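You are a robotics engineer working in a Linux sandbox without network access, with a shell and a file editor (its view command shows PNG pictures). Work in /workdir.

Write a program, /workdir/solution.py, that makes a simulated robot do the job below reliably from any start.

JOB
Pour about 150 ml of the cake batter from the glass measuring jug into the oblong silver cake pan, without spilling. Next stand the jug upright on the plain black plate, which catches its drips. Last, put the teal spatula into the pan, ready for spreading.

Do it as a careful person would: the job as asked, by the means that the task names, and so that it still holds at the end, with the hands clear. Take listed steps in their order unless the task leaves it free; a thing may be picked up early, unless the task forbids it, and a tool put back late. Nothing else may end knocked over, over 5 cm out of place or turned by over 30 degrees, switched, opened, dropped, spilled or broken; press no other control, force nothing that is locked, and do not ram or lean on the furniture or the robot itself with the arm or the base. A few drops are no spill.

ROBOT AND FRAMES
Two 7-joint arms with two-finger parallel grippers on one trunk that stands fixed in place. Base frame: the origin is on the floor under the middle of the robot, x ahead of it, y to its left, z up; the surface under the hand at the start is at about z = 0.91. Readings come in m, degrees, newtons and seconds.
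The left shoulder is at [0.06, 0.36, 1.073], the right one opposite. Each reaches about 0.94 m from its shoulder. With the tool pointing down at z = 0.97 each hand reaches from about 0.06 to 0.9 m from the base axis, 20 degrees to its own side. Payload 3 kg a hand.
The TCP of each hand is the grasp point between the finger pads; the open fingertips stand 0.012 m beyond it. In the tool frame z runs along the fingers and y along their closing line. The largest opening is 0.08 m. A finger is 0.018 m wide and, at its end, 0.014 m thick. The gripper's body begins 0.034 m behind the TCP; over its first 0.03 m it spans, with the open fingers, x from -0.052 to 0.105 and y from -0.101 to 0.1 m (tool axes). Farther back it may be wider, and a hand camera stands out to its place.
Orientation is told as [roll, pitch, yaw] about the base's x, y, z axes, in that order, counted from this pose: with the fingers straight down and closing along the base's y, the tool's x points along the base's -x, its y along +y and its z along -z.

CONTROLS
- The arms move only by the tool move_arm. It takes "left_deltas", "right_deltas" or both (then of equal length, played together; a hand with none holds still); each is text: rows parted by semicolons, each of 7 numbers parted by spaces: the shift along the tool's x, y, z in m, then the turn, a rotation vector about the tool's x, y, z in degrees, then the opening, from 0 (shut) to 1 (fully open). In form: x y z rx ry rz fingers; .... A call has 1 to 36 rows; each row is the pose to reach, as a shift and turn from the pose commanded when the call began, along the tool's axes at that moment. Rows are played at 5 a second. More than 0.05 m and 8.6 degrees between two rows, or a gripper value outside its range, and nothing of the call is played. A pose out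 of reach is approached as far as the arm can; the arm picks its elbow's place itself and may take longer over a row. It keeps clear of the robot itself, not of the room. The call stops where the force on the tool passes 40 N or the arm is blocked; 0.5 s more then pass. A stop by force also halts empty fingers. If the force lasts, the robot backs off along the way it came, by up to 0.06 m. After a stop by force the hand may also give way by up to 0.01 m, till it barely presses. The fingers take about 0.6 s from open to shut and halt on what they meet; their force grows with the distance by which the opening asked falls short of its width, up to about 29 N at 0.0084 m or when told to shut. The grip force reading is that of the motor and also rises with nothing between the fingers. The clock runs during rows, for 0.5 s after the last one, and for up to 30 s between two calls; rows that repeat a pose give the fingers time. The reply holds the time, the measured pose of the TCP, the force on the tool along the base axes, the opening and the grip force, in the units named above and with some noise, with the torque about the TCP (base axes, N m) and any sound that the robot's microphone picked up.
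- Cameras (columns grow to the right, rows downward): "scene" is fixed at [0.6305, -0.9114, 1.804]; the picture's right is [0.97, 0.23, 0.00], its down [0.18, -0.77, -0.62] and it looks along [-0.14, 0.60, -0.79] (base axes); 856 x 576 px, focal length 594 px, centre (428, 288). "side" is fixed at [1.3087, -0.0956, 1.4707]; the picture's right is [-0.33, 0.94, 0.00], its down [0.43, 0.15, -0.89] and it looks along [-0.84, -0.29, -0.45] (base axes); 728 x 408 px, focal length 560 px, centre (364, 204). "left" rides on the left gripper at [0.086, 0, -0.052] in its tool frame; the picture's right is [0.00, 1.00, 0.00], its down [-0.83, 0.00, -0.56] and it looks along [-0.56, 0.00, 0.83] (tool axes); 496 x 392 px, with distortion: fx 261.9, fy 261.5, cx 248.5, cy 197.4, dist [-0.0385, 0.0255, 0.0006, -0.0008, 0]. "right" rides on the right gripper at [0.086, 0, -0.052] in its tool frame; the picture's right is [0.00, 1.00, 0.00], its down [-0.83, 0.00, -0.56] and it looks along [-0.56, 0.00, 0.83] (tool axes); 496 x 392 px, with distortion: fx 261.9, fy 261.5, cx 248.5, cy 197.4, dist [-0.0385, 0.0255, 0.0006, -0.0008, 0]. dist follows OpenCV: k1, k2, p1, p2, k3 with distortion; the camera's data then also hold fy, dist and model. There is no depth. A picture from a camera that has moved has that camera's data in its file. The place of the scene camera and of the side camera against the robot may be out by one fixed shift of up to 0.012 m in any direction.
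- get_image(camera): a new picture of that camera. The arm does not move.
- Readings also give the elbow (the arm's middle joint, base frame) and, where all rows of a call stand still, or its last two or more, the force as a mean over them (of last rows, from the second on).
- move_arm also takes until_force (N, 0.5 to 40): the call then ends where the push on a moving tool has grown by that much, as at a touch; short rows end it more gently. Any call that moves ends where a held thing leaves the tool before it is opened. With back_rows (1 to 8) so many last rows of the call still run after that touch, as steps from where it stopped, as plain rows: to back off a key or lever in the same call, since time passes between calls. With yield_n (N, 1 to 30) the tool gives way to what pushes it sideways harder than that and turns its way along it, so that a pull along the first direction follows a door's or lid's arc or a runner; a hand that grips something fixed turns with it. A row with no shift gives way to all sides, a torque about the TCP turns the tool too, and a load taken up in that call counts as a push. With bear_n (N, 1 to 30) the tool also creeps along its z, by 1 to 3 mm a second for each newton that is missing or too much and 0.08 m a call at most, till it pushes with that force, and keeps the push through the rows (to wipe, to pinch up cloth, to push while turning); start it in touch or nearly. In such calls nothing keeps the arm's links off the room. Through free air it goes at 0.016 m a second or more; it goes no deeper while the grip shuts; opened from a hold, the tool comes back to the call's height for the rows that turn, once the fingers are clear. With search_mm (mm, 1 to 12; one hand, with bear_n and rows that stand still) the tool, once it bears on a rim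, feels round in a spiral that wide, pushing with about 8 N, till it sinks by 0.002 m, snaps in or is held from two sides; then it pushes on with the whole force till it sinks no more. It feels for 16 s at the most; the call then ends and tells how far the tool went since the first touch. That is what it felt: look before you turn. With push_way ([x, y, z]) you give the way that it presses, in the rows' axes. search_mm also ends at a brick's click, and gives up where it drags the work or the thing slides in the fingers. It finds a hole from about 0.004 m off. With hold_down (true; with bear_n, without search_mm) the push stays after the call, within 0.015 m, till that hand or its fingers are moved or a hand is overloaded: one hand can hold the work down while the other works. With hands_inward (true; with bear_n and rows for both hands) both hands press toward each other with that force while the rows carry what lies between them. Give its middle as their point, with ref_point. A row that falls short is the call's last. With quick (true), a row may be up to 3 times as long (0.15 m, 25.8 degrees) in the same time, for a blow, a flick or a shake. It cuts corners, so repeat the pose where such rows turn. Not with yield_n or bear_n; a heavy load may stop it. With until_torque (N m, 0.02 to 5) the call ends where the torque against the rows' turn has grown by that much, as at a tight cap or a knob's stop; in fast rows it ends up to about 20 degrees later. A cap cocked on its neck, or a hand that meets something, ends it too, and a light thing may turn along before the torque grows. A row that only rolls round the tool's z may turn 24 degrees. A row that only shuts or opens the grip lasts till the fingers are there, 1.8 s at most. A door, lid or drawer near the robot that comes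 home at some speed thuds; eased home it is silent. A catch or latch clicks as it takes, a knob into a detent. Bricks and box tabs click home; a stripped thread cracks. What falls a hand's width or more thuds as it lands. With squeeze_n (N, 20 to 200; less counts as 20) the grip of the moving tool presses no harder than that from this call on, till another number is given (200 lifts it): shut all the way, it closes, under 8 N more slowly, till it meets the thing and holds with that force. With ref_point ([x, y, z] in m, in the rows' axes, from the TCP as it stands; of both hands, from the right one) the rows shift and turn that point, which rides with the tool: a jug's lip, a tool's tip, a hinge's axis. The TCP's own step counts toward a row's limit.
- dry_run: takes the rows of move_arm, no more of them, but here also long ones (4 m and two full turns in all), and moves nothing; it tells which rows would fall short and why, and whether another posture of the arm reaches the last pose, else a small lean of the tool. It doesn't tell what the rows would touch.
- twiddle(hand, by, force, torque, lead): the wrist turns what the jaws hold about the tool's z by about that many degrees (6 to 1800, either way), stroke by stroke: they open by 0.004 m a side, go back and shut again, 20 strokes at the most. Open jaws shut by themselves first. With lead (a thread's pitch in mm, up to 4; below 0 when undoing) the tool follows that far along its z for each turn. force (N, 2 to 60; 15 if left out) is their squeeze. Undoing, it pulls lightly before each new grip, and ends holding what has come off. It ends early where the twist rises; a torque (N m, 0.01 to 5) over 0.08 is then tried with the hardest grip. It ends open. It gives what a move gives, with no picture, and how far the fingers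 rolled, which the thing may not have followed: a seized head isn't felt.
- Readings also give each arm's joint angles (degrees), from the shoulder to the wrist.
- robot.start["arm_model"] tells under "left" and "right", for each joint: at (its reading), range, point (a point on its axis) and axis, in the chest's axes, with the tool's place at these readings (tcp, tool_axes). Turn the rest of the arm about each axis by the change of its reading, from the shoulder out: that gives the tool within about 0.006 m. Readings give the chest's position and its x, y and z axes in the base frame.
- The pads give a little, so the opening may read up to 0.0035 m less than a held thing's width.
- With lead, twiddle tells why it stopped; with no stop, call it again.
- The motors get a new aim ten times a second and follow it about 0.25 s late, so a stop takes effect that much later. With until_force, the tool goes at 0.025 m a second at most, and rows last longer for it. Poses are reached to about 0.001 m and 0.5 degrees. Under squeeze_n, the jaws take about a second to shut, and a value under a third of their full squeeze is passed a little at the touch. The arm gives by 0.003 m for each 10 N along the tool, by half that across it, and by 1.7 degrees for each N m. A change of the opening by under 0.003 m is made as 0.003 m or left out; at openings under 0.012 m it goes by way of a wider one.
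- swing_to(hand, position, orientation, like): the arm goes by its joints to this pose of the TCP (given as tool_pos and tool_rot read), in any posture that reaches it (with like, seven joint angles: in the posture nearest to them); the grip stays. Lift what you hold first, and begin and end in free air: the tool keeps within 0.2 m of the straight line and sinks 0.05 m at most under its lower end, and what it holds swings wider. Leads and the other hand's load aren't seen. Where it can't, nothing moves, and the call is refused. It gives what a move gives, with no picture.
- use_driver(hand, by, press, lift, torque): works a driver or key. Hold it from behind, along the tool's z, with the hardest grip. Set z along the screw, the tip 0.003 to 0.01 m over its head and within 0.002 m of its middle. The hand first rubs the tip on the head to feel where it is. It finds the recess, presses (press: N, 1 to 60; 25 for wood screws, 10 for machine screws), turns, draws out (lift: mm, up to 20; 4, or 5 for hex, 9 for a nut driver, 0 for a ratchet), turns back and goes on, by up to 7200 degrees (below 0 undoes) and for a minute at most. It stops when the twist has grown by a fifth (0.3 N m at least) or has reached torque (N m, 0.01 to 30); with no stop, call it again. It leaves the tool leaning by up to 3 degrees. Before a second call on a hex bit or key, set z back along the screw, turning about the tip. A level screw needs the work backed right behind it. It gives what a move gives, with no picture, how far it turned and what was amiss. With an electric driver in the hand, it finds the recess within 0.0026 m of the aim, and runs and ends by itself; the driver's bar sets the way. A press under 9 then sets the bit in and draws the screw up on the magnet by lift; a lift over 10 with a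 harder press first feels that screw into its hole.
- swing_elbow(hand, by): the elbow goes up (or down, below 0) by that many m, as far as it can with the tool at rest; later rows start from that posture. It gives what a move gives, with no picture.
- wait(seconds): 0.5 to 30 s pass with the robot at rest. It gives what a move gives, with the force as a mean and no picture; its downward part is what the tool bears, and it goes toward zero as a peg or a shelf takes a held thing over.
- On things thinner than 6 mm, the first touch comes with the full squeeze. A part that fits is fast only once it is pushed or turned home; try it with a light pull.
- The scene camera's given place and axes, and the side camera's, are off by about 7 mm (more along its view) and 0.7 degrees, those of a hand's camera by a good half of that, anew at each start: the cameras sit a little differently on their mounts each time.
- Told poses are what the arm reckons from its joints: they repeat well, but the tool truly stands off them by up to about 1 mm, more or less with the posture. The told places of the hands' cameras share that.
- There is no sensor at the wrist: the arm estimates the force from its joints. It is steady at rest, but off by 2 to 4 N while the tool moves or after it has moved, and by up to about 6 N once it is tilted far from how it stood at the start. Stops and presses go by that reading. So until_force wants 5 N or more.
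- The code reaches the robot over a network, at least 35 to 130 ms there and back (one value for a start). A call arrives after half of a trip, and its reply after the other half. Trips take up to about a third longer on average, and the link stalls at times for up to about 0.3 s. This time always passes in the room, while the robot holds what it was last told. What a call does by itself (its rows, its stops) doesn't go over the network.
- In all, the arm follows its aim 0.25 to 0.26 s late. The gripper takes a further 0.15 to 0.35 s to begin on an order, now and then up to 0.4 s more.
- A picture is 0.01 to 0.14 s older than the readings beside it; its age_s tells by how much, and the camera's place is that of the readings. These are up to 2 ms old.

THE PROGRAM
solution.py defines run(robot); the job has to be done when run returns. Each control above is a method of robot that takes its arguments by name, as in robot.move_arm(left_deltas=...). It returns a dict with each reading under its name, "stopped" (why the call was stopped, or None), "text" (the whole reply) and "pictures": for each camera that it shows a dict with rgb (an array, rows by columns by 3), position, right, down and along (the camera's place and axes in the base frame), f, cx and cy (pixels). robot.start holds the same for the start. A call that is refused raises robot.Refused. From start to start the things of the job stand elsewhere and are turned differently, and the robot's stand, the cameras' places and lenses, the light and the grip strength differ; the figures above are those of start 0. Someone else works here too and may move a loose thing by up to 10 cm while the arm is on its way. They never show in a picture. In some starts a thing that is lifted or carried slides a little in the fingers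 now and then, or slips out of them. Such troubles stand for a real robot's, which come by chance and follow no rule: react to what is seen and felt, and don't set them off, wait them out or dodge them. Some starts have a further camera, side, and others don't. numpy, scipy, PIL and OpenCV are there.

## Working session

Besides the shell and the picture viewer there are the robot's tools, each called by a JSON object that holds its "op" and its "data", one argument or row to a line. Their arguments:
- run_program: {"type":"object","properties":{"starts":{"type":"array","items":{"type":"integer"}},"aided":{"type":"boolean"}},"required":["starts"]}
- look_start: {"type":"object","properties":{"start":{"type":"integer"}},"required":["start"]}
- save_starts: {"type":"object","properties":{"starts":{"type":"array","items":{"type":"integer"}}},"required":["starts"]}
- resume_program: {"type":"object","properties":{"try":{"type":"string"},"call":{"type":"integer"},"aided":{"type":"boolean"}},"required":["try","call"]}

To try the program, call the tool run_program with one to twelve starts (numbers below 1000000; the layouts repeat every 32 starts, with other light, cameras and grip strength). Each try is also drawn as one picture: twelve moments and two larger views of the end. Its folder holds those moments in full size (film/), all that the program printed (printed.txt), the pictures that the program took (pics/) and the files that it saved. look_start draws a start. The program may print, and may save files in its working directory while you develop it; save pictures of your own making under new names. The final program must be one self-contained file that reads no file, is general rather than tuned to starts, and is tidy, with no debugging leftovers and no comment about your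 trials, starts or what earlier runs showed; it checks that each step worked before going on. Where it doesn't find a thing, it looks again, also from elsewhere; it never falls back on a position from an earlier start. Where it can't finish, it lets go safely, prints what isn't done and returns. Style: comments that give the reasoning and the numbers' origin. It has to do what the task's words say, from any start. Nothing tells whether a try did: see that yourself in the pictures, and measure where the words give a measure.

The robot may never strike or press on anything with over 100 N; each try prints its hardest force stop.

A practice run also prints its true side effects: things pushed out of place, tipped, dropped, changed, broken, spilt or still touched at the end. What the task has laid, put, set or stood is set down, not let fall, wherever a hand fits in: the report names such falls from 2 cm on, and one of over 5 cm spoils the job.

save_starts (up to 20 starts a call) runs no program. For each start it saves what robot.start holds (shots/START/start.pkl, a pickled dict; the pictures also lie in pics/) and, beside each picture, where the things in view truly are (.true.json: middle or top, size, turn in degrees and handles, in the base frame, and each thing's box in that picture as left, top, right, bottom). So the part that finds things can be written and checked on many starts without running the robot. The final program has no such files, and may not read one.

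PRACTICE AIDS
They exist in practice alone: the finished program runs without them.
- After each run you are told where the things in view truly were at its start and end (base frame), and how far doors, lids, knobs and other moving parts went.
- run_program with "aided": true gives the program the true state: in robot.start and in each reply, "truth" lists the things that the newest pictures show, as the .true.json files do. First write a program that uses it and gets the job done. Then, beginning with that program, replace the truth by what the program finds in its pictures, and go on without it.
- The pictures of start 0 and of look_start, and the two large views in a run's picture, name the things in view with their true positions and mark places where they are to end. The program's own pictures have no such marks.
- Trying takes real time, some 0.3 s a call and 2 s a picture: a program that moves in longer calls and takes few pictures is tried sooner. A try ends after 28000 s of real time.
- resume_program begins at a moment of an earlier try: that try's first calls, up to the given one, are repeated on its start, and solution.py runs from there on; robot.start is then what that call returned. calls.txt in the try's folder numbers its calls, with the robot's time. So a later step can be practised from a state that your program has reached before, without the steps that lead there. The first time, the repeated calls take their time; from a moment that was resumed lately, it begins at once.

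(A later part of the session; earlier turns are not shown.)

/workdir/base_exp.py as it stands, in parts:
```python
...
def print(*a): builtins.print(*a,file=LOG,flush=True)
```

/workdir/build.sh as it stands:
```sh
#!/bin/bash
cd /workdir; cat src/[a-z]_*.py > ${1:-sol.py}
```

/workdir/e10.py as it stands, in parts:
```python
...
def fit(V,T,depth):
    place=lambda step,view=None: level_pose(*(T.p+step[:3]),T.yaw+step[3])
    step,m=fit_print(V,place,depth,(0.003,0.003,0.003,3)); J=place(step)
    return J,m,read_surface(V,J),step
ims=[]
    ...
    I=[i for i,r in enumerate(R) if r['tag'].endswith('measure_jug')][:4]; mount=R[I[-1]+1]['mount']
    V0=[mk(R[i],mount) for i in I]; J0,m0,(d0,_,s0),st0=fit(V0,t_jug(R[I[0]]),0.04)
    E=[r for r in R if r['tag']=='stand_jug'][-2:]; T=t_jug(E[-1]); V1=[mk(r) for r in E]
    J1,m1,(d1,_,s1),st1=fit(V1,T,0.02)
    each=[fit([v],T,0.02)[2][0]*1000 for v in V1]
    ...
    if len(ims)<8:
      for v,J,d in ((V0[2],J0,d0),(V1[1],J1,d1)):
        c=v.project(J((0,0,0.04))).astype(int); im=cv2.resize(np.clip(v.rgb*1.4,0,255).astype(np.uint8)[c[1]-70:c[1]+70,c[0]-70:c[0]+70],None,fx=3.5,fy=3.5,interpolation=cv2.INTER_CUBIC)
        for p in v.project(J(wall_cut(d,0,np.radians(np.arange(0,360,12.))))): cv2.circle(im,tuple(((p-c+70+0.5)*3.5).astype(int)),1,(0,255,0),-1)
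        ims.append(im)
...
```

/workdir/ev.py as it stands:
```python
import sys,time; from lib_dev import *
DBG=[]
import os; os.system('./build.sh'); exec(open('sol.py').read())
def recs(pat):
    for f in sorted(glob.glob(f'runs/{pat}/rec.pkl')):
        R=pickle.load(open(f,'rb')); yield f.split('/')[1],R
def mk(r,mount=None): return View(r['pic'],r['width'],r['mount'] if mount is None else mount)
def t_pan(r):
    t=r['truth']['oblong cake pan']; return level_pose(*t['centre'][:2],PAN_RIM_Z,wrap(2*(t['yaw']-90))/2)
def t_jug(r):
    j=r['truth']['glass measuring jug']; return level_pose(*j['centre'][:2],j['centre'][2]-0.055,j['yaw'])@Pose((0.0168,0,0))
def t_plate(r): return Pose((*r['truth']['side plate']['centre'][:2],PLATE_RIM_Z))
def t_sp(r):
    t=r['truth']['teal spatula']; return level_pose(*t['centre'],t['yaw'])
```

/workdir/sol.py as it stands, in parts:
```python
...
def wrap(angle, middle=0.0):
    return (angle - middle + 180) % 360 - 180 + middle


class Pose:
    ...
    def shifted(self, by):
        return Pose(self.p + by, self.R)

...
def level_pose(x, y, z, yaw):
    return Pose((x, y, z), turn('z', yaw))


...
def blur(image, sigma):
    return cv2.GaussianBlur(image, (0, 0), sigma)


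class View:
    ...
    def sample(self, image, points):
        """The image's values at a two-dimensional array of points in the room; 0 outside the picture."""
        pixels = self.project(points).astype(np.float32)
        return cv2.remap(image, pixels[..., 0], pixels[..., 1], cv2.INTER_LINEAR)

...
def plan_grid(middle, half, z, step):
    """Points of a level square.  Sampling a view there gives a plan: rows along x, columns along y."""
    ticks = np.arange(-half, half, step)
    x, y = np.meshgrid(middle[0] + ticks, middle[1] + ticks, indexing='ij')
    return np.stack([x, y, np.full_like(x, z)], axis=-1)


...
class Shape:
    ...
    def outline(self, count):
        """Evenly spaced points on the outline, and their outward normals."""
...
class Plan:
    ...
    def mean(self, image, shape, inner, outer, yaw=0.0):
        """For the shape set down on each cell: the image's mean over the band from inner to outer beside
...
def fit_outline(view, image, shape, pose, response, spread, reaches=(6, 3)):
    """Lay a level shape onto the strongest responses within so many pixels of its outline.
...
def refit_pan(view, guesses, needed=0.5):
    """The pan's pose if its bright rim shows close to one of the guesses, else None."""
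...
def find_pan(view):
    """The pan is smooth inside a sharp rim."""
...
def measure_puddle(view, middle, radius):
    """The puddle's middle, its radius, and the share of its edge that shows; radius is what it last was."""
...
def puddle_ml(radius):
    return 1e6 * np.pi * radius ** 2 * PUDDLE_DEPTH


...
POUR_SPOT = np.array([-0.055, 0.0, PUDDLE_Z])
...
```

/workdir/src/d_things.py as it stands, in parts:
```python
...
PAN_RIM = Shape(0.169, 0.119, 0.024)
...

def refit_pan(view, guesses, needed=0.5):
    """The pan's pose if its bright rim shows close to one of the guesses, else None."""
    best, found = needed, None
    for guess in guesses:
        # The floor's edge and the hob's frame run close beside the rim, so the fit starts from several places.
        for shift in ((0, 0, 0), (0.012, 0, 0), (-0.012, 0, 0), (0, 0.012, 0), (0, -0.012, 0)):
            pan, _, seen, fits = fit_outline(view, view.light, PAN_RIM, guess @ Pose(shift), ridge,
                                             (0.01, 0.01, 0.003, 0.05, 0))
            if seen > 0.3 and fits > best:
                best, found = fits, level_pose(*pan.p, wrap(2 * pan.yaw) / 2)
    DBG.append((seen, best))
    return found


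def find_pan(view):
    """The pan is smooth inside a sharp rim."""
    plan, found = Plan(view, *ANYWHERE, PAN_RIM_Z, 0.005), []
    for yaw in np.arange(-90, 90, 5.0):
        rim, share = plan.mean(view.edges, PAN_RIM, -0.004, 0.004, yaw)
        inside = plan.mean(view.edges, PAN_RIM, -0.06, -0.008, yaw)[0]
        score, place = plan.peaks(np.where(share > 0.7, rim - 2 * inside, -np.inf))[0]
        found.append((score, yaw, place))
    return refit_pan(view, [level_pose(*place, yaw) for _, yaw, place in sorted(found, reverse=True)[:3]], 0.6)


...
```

View /workdir/pics/v.png

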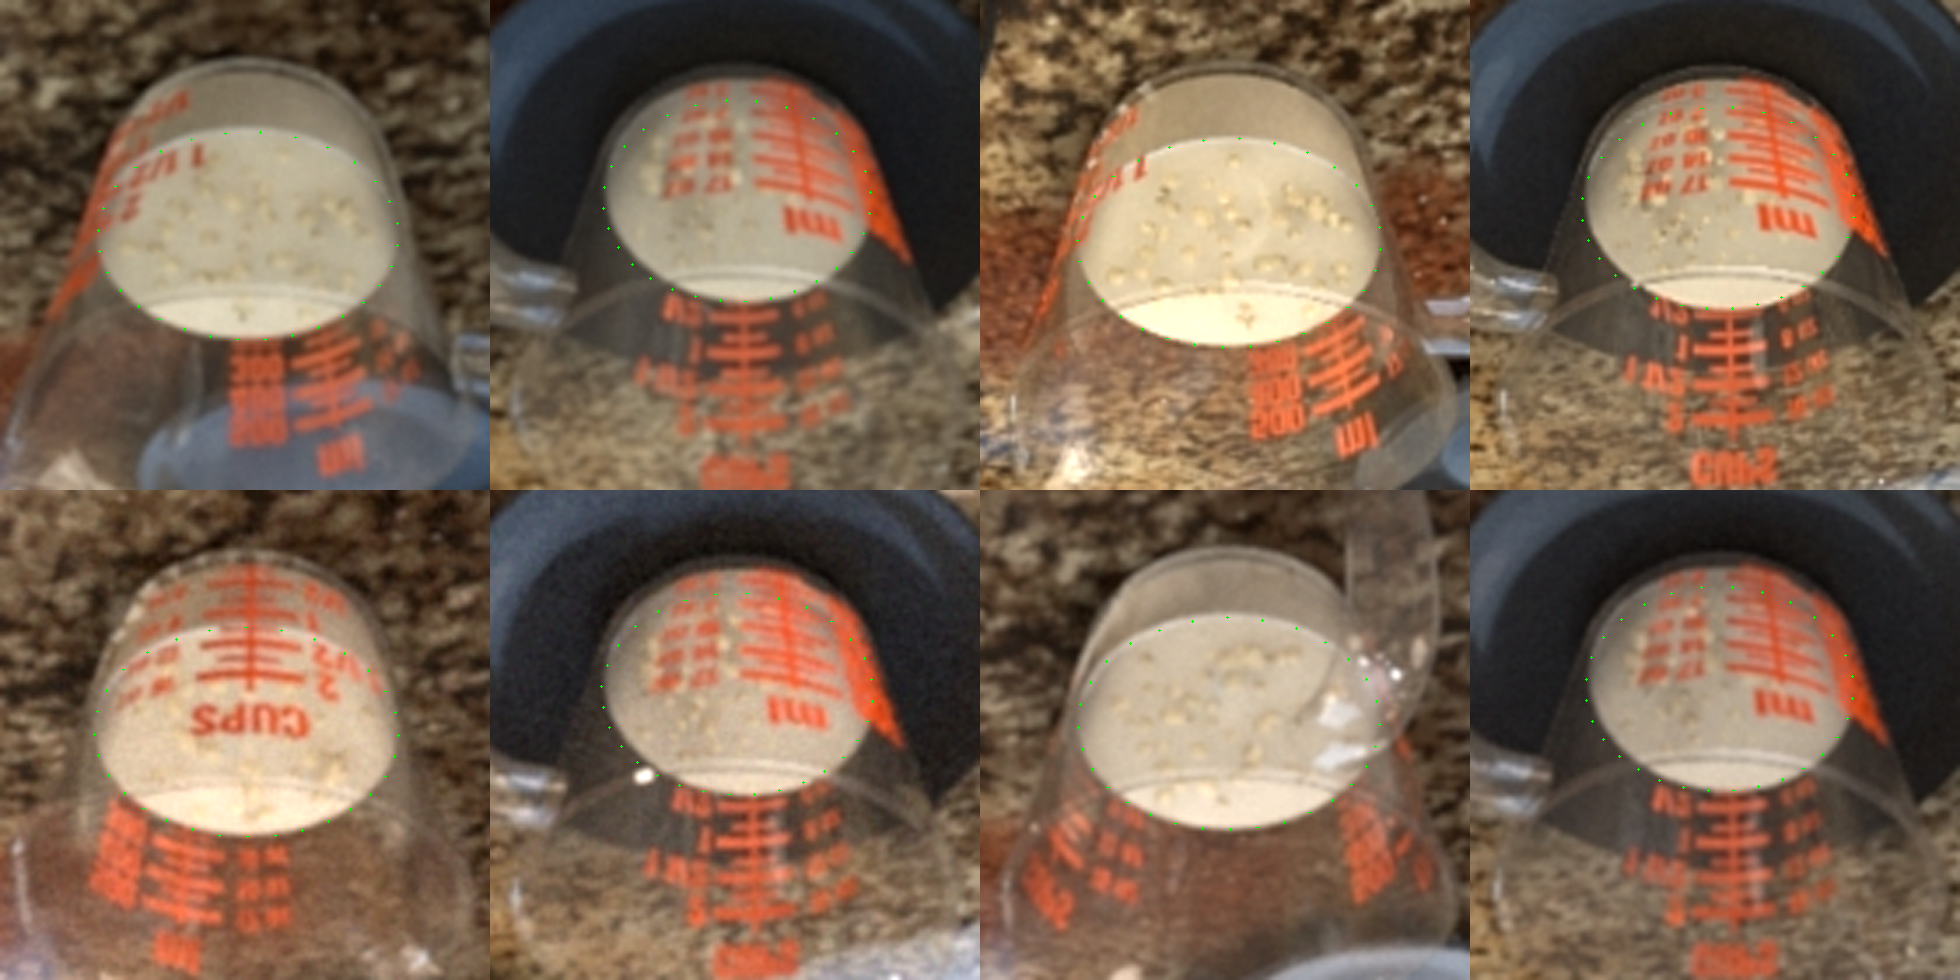

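```bash
cd /workdir; sed -i 's/return J,m,read_surface(V,J),step/return J,m,read_surface(V,J,np.arange(-0.06,0.3,0.015)),step/; s/(d0,_,s0)/(d0,k0,s0)/; s/(d1,_,s1)/(d1,k1,s1)/; s/hh.append(read_surface(\[v\],v.tool@jug_grip(\*r\[.grip.\]).inverse())\[0\])/hh.append(read_surface([v],v.tool@jug_grip(*r["grip"]).inverse(),np.arange(-0.06,0.3,0.015))[0])/; s/,.m %.2f %.2f.%(m0,m1)/,"slope %.2f %.2f"%(k0,k1)/; s/for v,J,d in ((V0\[2\],J0,d0),(V1\[1\],J1,d1))/for v,J,d,k in ((V1[0],J1,d1,k1),(V1[1],J1,d1,k1))/; s/wall_cut(d,0,/wall_cut(d,k,/' e10.py; python3 e10.py
```

```text
start0   T z 0.9160 dz 1.8 1.9 slope 0.00 0.09 share 0.98 0.99 d 40.0 18.8 [20.8 18.2] V 236-88=148 in hand 215-90=125
start1   T z 0.9160 dz 0.6 0.6 slope 0.00 0.09 share 0.99 0.99 d 44.0 23.4 [23.8 23.8] V 266-119=147 in hand 254-123=131
start10  T z 0.9160 dz 0.5 2.4 slope 0.00 0.10 share 0.95 0.97 d 42.8 20.4 [21.2 20.2] V 257-98=158 in hand 240-97=143
start12  T z 0.9160 dz 1.6 2.7 slope 0.01 0.08 share 0.98 0.98 d 39.6 19.0 [20.  18.2] V 233-89=144 in hand 227-85=142
start13  T z 0.9160 dz 2.0 3.1 slope -0.01 0.08 share 0.97 0.99 d 45.2 24.2 [25.2 23.2] V 275-124=151 in hand 264-116=149
start2   T z 0.9160 dz -0.1 0.7 slope 0.00 0.12 share 0.99 0.97 d 41.0 18.2 [18.8 18. ] V 243-84=160 in hand 236-82=154
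start3   T z 0.9160 dz -0.2 -0.7 slope 0.00 0.08 share 0.99 0.99 d 38.6 17.8 [17.6 18. ] V 226-81=145 in hand 204-79=125
start5   T z 0.9160 dz 1.5 2.8 slope 0.00 0.09 share 0.99 0.97 d 39.0 17.2 [17.8 16.2] V 229-77=151 in hand 245-93=152
start6   T z 0.9160 dz 1.2 2.4 slope -0.01 0.06 share 0.98 0.99 d 41.0 20.4 [22. 20.] V 243-98=145 in hand 236-82=154
start7   T z 0.9160 dz 0.6 0.9 slope 0.00 0.09 share 0.99 0.99 d 37.6 16.2 [16. 16.] V 218-71=148 in hand 205-77=128
```

View /workdir/pics/v.png

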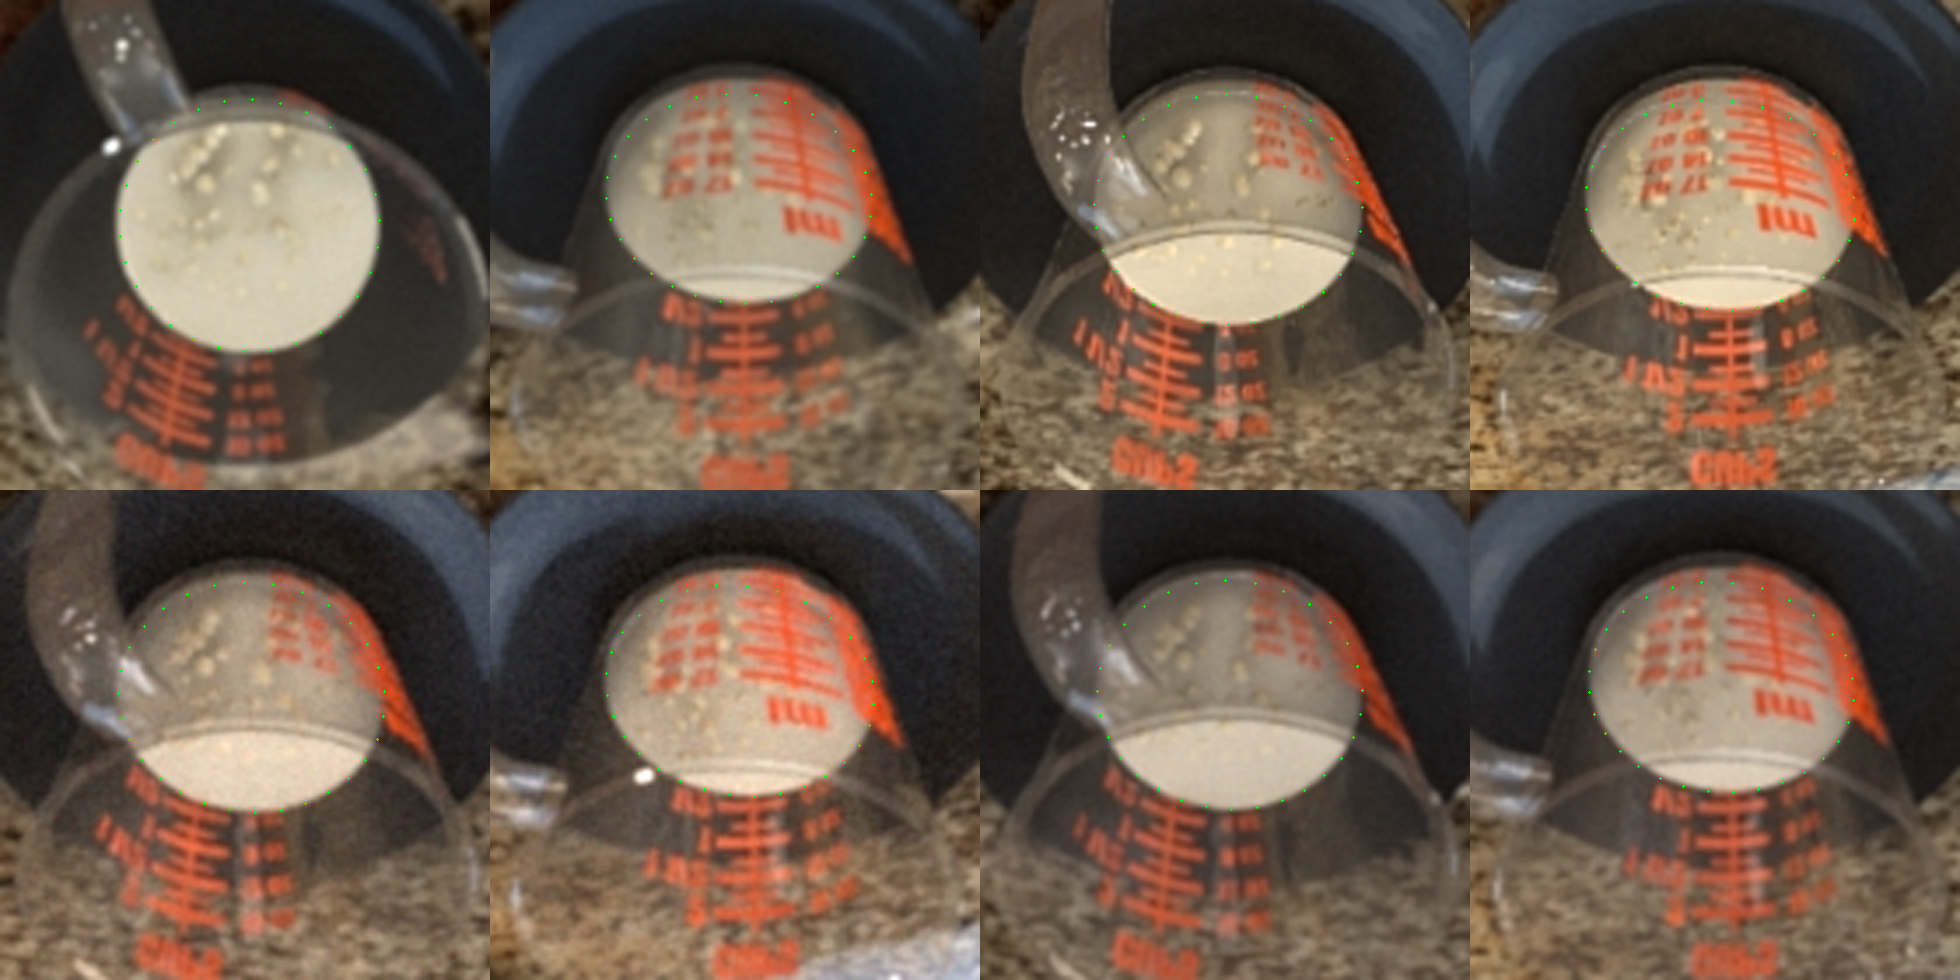

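```bash
cd /workdir; cat > e11.py <<'EOF'
from ev import *
rng=np.random.default_rng(0)
for name,R in recs('01[89]*'):
    L=[r for r in R if r['side']=='left']; P=t_pan(L[0]); out=name[4:].ljust(8); t0=time.process_time()
    for k in range(8):
        mount=rng.normal(size=6)*(0.004,0.004,0.007,0.005,0.005,0.005)*(k>0); G=P.shifted(rng.normal(size=3)*(0.004,0.004,0))
        DBG.clear(); v=mk(L[0],mount); pan=refit_pan(v,[G],0.65); f=DBG[-1][1]; tag=' '
        if pan is None: pan=find_pan(v); tag='g'; f=DBG[-1][1]
        if pan is None: out+='| none       '; continue
        m,rr,share=measure_puddle(mk(L[-1],mount),pan(POUR_SPOT),0.06)
        out+='|%s%.2f %3.0f %3.0f'%(tag,f,1000*(pan.p[2]-P.p[2]),puddle_ml(rr))
    print(out,'%.1f'%((time.process_time()-t0)/8))
EOF
python3 e11.py
```

```text
start11 | 0.83 -15 174| 0.75 -12 173| 0.86 -14 174| 0.78 -15 173| none       | none       | 0.78 -17 173|g0.83 -16 175 0.7
start4  | 0.82  -1 151| 0.81   4 152| 0.77   6 152| 0.79  -4 151| 0.79   2 152| 0.79  -6 152| 0.80   4 151| 0.77   3 152 0.2
start8  | 0.80   0 152| 0.83   7 152| 0.74  -9 151| 0.83   0 151| 0.75  -5 152|g0.81  -1 152| 0.81   7 152| 0.70  -9 153 0.3
start9  | 0.83   4 152| 0.83  10 151| 0.71  14 149| 0.89   9 153| 0.71  -4 152| 0.78   3 153| 0.88  14 152| 0.77  10 150 0.2
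start0  | 0.79  -6 152|g0.72 -17 153| 0.78  -9 151| 0.75  -6 152| 0.79  -8 152| 0.80  -4 152| 0.81  -1 152| 0.84  -6 152 0.3
start1  | 0.83   6 149| 0.86   8 149|g0.61  -4 176| 0.75   0 148| 0.81   1 149| 0.75  -2 149| 0.84   7 149|g0.82  16 149 0.4
start10 | 0.88  -0 151| 0.88 -11 152| 0.88  -3 151| 0.77   8 153| 0.85  14 152|g0.76 -14 152| 0.81  -8 151| 0.73  -2 152 0.3
start12 | 0.81  -2 151| 0.85   3 152| 0.73  -6 152| 0.75 -12 151| 0.78  -7 151| 0.85   3 151| 0.81   1 152| 0.86   2 152 0.2
start13 | 0.81   2 152| 0.75   1 151| 0.84  11 151| 0.85  -1 152| 0.78   5 150| 0.81   3 151| 0.76  -5 153| 0.78   1 151 0.2
start2  | 0.87  -6 151| 0.73 -11 153| 0.91   2 151| 0.90  -5 151| 0.83 -16 152| 0.94  -0 151| 0.82  -9 151| 0.91   3 150 0.2
start3  | 0.87   2 152| 0.88   6 151| 0.85   6 152| 0.85   4 153| 0.94   5 152| 0.79   4 153| 0.81  -6 153| 0.88   4 151 0.2
start5  | 0.81  -7 151| 0.82  -7 151| 0.80 -15 151| 0.81   7 151| 0.82  -9 151| 0.80  -9 152| 0.79 -19 151| 0.81 -11 152 0.2
start6  | 0.81  -4 153| 0.77  -3 154| 0.79  -8 154| 0.80   1 153| 0.82   0 153| 0.88   7 153| 0.82   2 153| 0.79  -2 153 0.2
start7  | 0.83   1 153| 0.84   5 152| 0.87   8 153| 0.76  -5 153| 0.82   0 153| 0.72  -5 152| 0.80  -1 153| 0.83   2 153 0.2
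```

```bash
cd /workdir; python3 - <<'EOF'
s=open('src/d_things.py').read()
a=s.index("def refit_pan"); b=s.index("def find_pan")
s=s[:a]+'''def refit_pan(view, guesses):
    """The pan's pose if its bright rim shows within 25 mm of one of the guesses, else None.

    The height is fitted too.  That takes up the camera's error along its view, so the rim's known size
    becomes the yardstick for what lies in the pan.
    """
    lines = np.tanh((view.light - blur(view.light, 2.0)) / 0.05) * view.clear
    shifts = np.concatenate([plan_grid((0, 0), 0.025, z, 0.002).reshape(-1, 3) for z in np.arange(-0.024, 0.025, 0.004)])
    best, found = 0.65, None
    for guess in guesses:
        score = view.sample(lines, guess(PAN_RIM.outline(100)[0]) + shifts[:, None]).mean(axis=1)
        # The floor's edge and the hob's frame run close beside the rim, so the runners-up are tried as well.
        for _ in range(3):
            shift = shifts[score.argmax()]
            score[np.linalg.norm(shifts - shift, axis=1) < 0.012] = -np.inf
            pan, _, seen, fits = fit_outline(view, view.light, PAN_RIM, guess.shifted(shift), ridge,
                                             (0.01, 0.01, 0.01, 0.05, 0), (4, 2))
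            DBG.append((seen, fits))
            if seen > 0.3 and fits > best:
                best, found = fits, level_pose(*pan.p, wrap(2 * pan.yaw) / 2)
    DBG.append((seen, best))
    return found


'''+s[b:]
s=s.replace("sorted(found, reverse=True)[:3]], 0.6)","sorted(found, reverse=True)[:3]])")
open('src/d_things.py','w').write(s)
EOF
sed -i 's/refit_pan(v,\[G\],0.65)/refit_pan(v,[G])/' e11.py; python3 e11.py; cat e1.py
```

```text
start11 | 0.83 -15 174| 0.73 -12 173| 0.86 -14 174| 0.79 -15 173| 0.78 -22 174| 0.80 -25 175| 0.78 -17 173| 0.81 -16 175 0.2
start4  | 0.82  -1 151| 0.82   4 152| 0.78   6 152| 0.79  -4 151| 0.79   2 152| 0.80  -6 152| 0.79   4 151| 0.77   3 152 0.2
start8  | 0.80   0 152| 0.83   7 152| 0.74  -9 151| 0.83   0 151| 0.74  -6 152| 0.78  -1 152| 0.81   7 152| 0.72  -9 153 0.2
start9  | 0.81   4 152| 0.84  10 151| 0.73  14 149| 0.90   9 153| 0.74  -4 152| 0.78   3 153| 0.84  14 151| 0.78  10 150 0.2
start0  | 0.77  -6 152| 0.72 -17 153| 0.77  -9 151| 0.75  -6 152| 0.78  -8 152| 0.79  -4 152| 0.80  -1 152| 0.84  -6 152 0.2
start1  | 0.83   6 149| 0.86   8 149| 0.85  18 148| 0.75   0 148| 0.80   1 149| 0.75  -2 149| 0.84   7 149| 0.82  16 149 0.2
start10 | 0.88  -0 151| 0.88 -11 152| 0.88  -3 151| 0.77   8 153| 0.82  13 152| 0.76 -14 152| 0.81  -8 151| 0.73  -2 152 0.2
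start12 | 0.81  -2 151| 0.85   3 152| 0.72  -6 152| 0.74 -13 151| 0.77  -8 151| 0.85   3 151| 0.79   1 152| 0.85   2 152 0.2
start13 | 0.81   3 152| 0.75   1 151| 0.83  11 151| 0.85  -1 152| 0.78   5 150| 0.80   3 151| 0.75  -5 153| 0.78   1 151 0.2
start2  | 0.87  -6 151| 0.72 -11 153| 0.91   2 151| 0.90  -5 151| 0.82 -16 152| 0.94  -0 151| 0.81  -9 151| 0.90   3 150 0.2
start3  | 0.88   2 152| 0.85   6 151| 0.84   6 152| 0.84   4 153| 0.94   5 152| 0.80   4 152| 0.81  -6 153| 0.85   4 151 0.2
start5  | 0.81  -7 152| 0.82  -7 151| 0.80 -15 151| 0.81   7 151| 0.82  -9 151| 0.80  -9 152| 0.79 -19 151| 0.83 -12 152 0.2
start6  | 0.81  -4 154| 0.78  -3 154| 0.80  -8 154| 0.81   1 153| 0.83   0 153| 0.88   7 153| 0.82   2 153| 0.79  -2 153 0.2
start7  | 0.82   1 153| 0.84   5 152| 0.88   9 153| 0.75  -5 153| 0.80   1 152| 0.72  -5 152| 0.80  -1 153| 0.83   2 153 0.2
from ev import *
for name,R in recs('01[89]*'):
    L=[i for i,r in enumerate(R) if r['side']=='left']; S=[i for i,r in enumerate(R) if r['tag'].startswith('lay')]
    o=[]
    for i in (0,L[0],S[0],S[-2],S[-1],3):
        r=R[i]; v=mk(r); DBG.clear(); t0=time.process_time()
        p=find_pan(v) if i!=S[-2] else refit_pan(v,[t_pan(r).shifted((0.002,-0.002,0))])
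        T=t_pan(r)
        o.append(('%3.0f %3.0f %2.0f'%(*(1000*(p.p-T.p))[:2],p.yaw-T.yaw) if p else '   None   ')+' n%d %.2f %.2f |'%(len(DBG),*DBG[-1]))
    print(name[4:],*o)
print(time.process_time()-t0)
```

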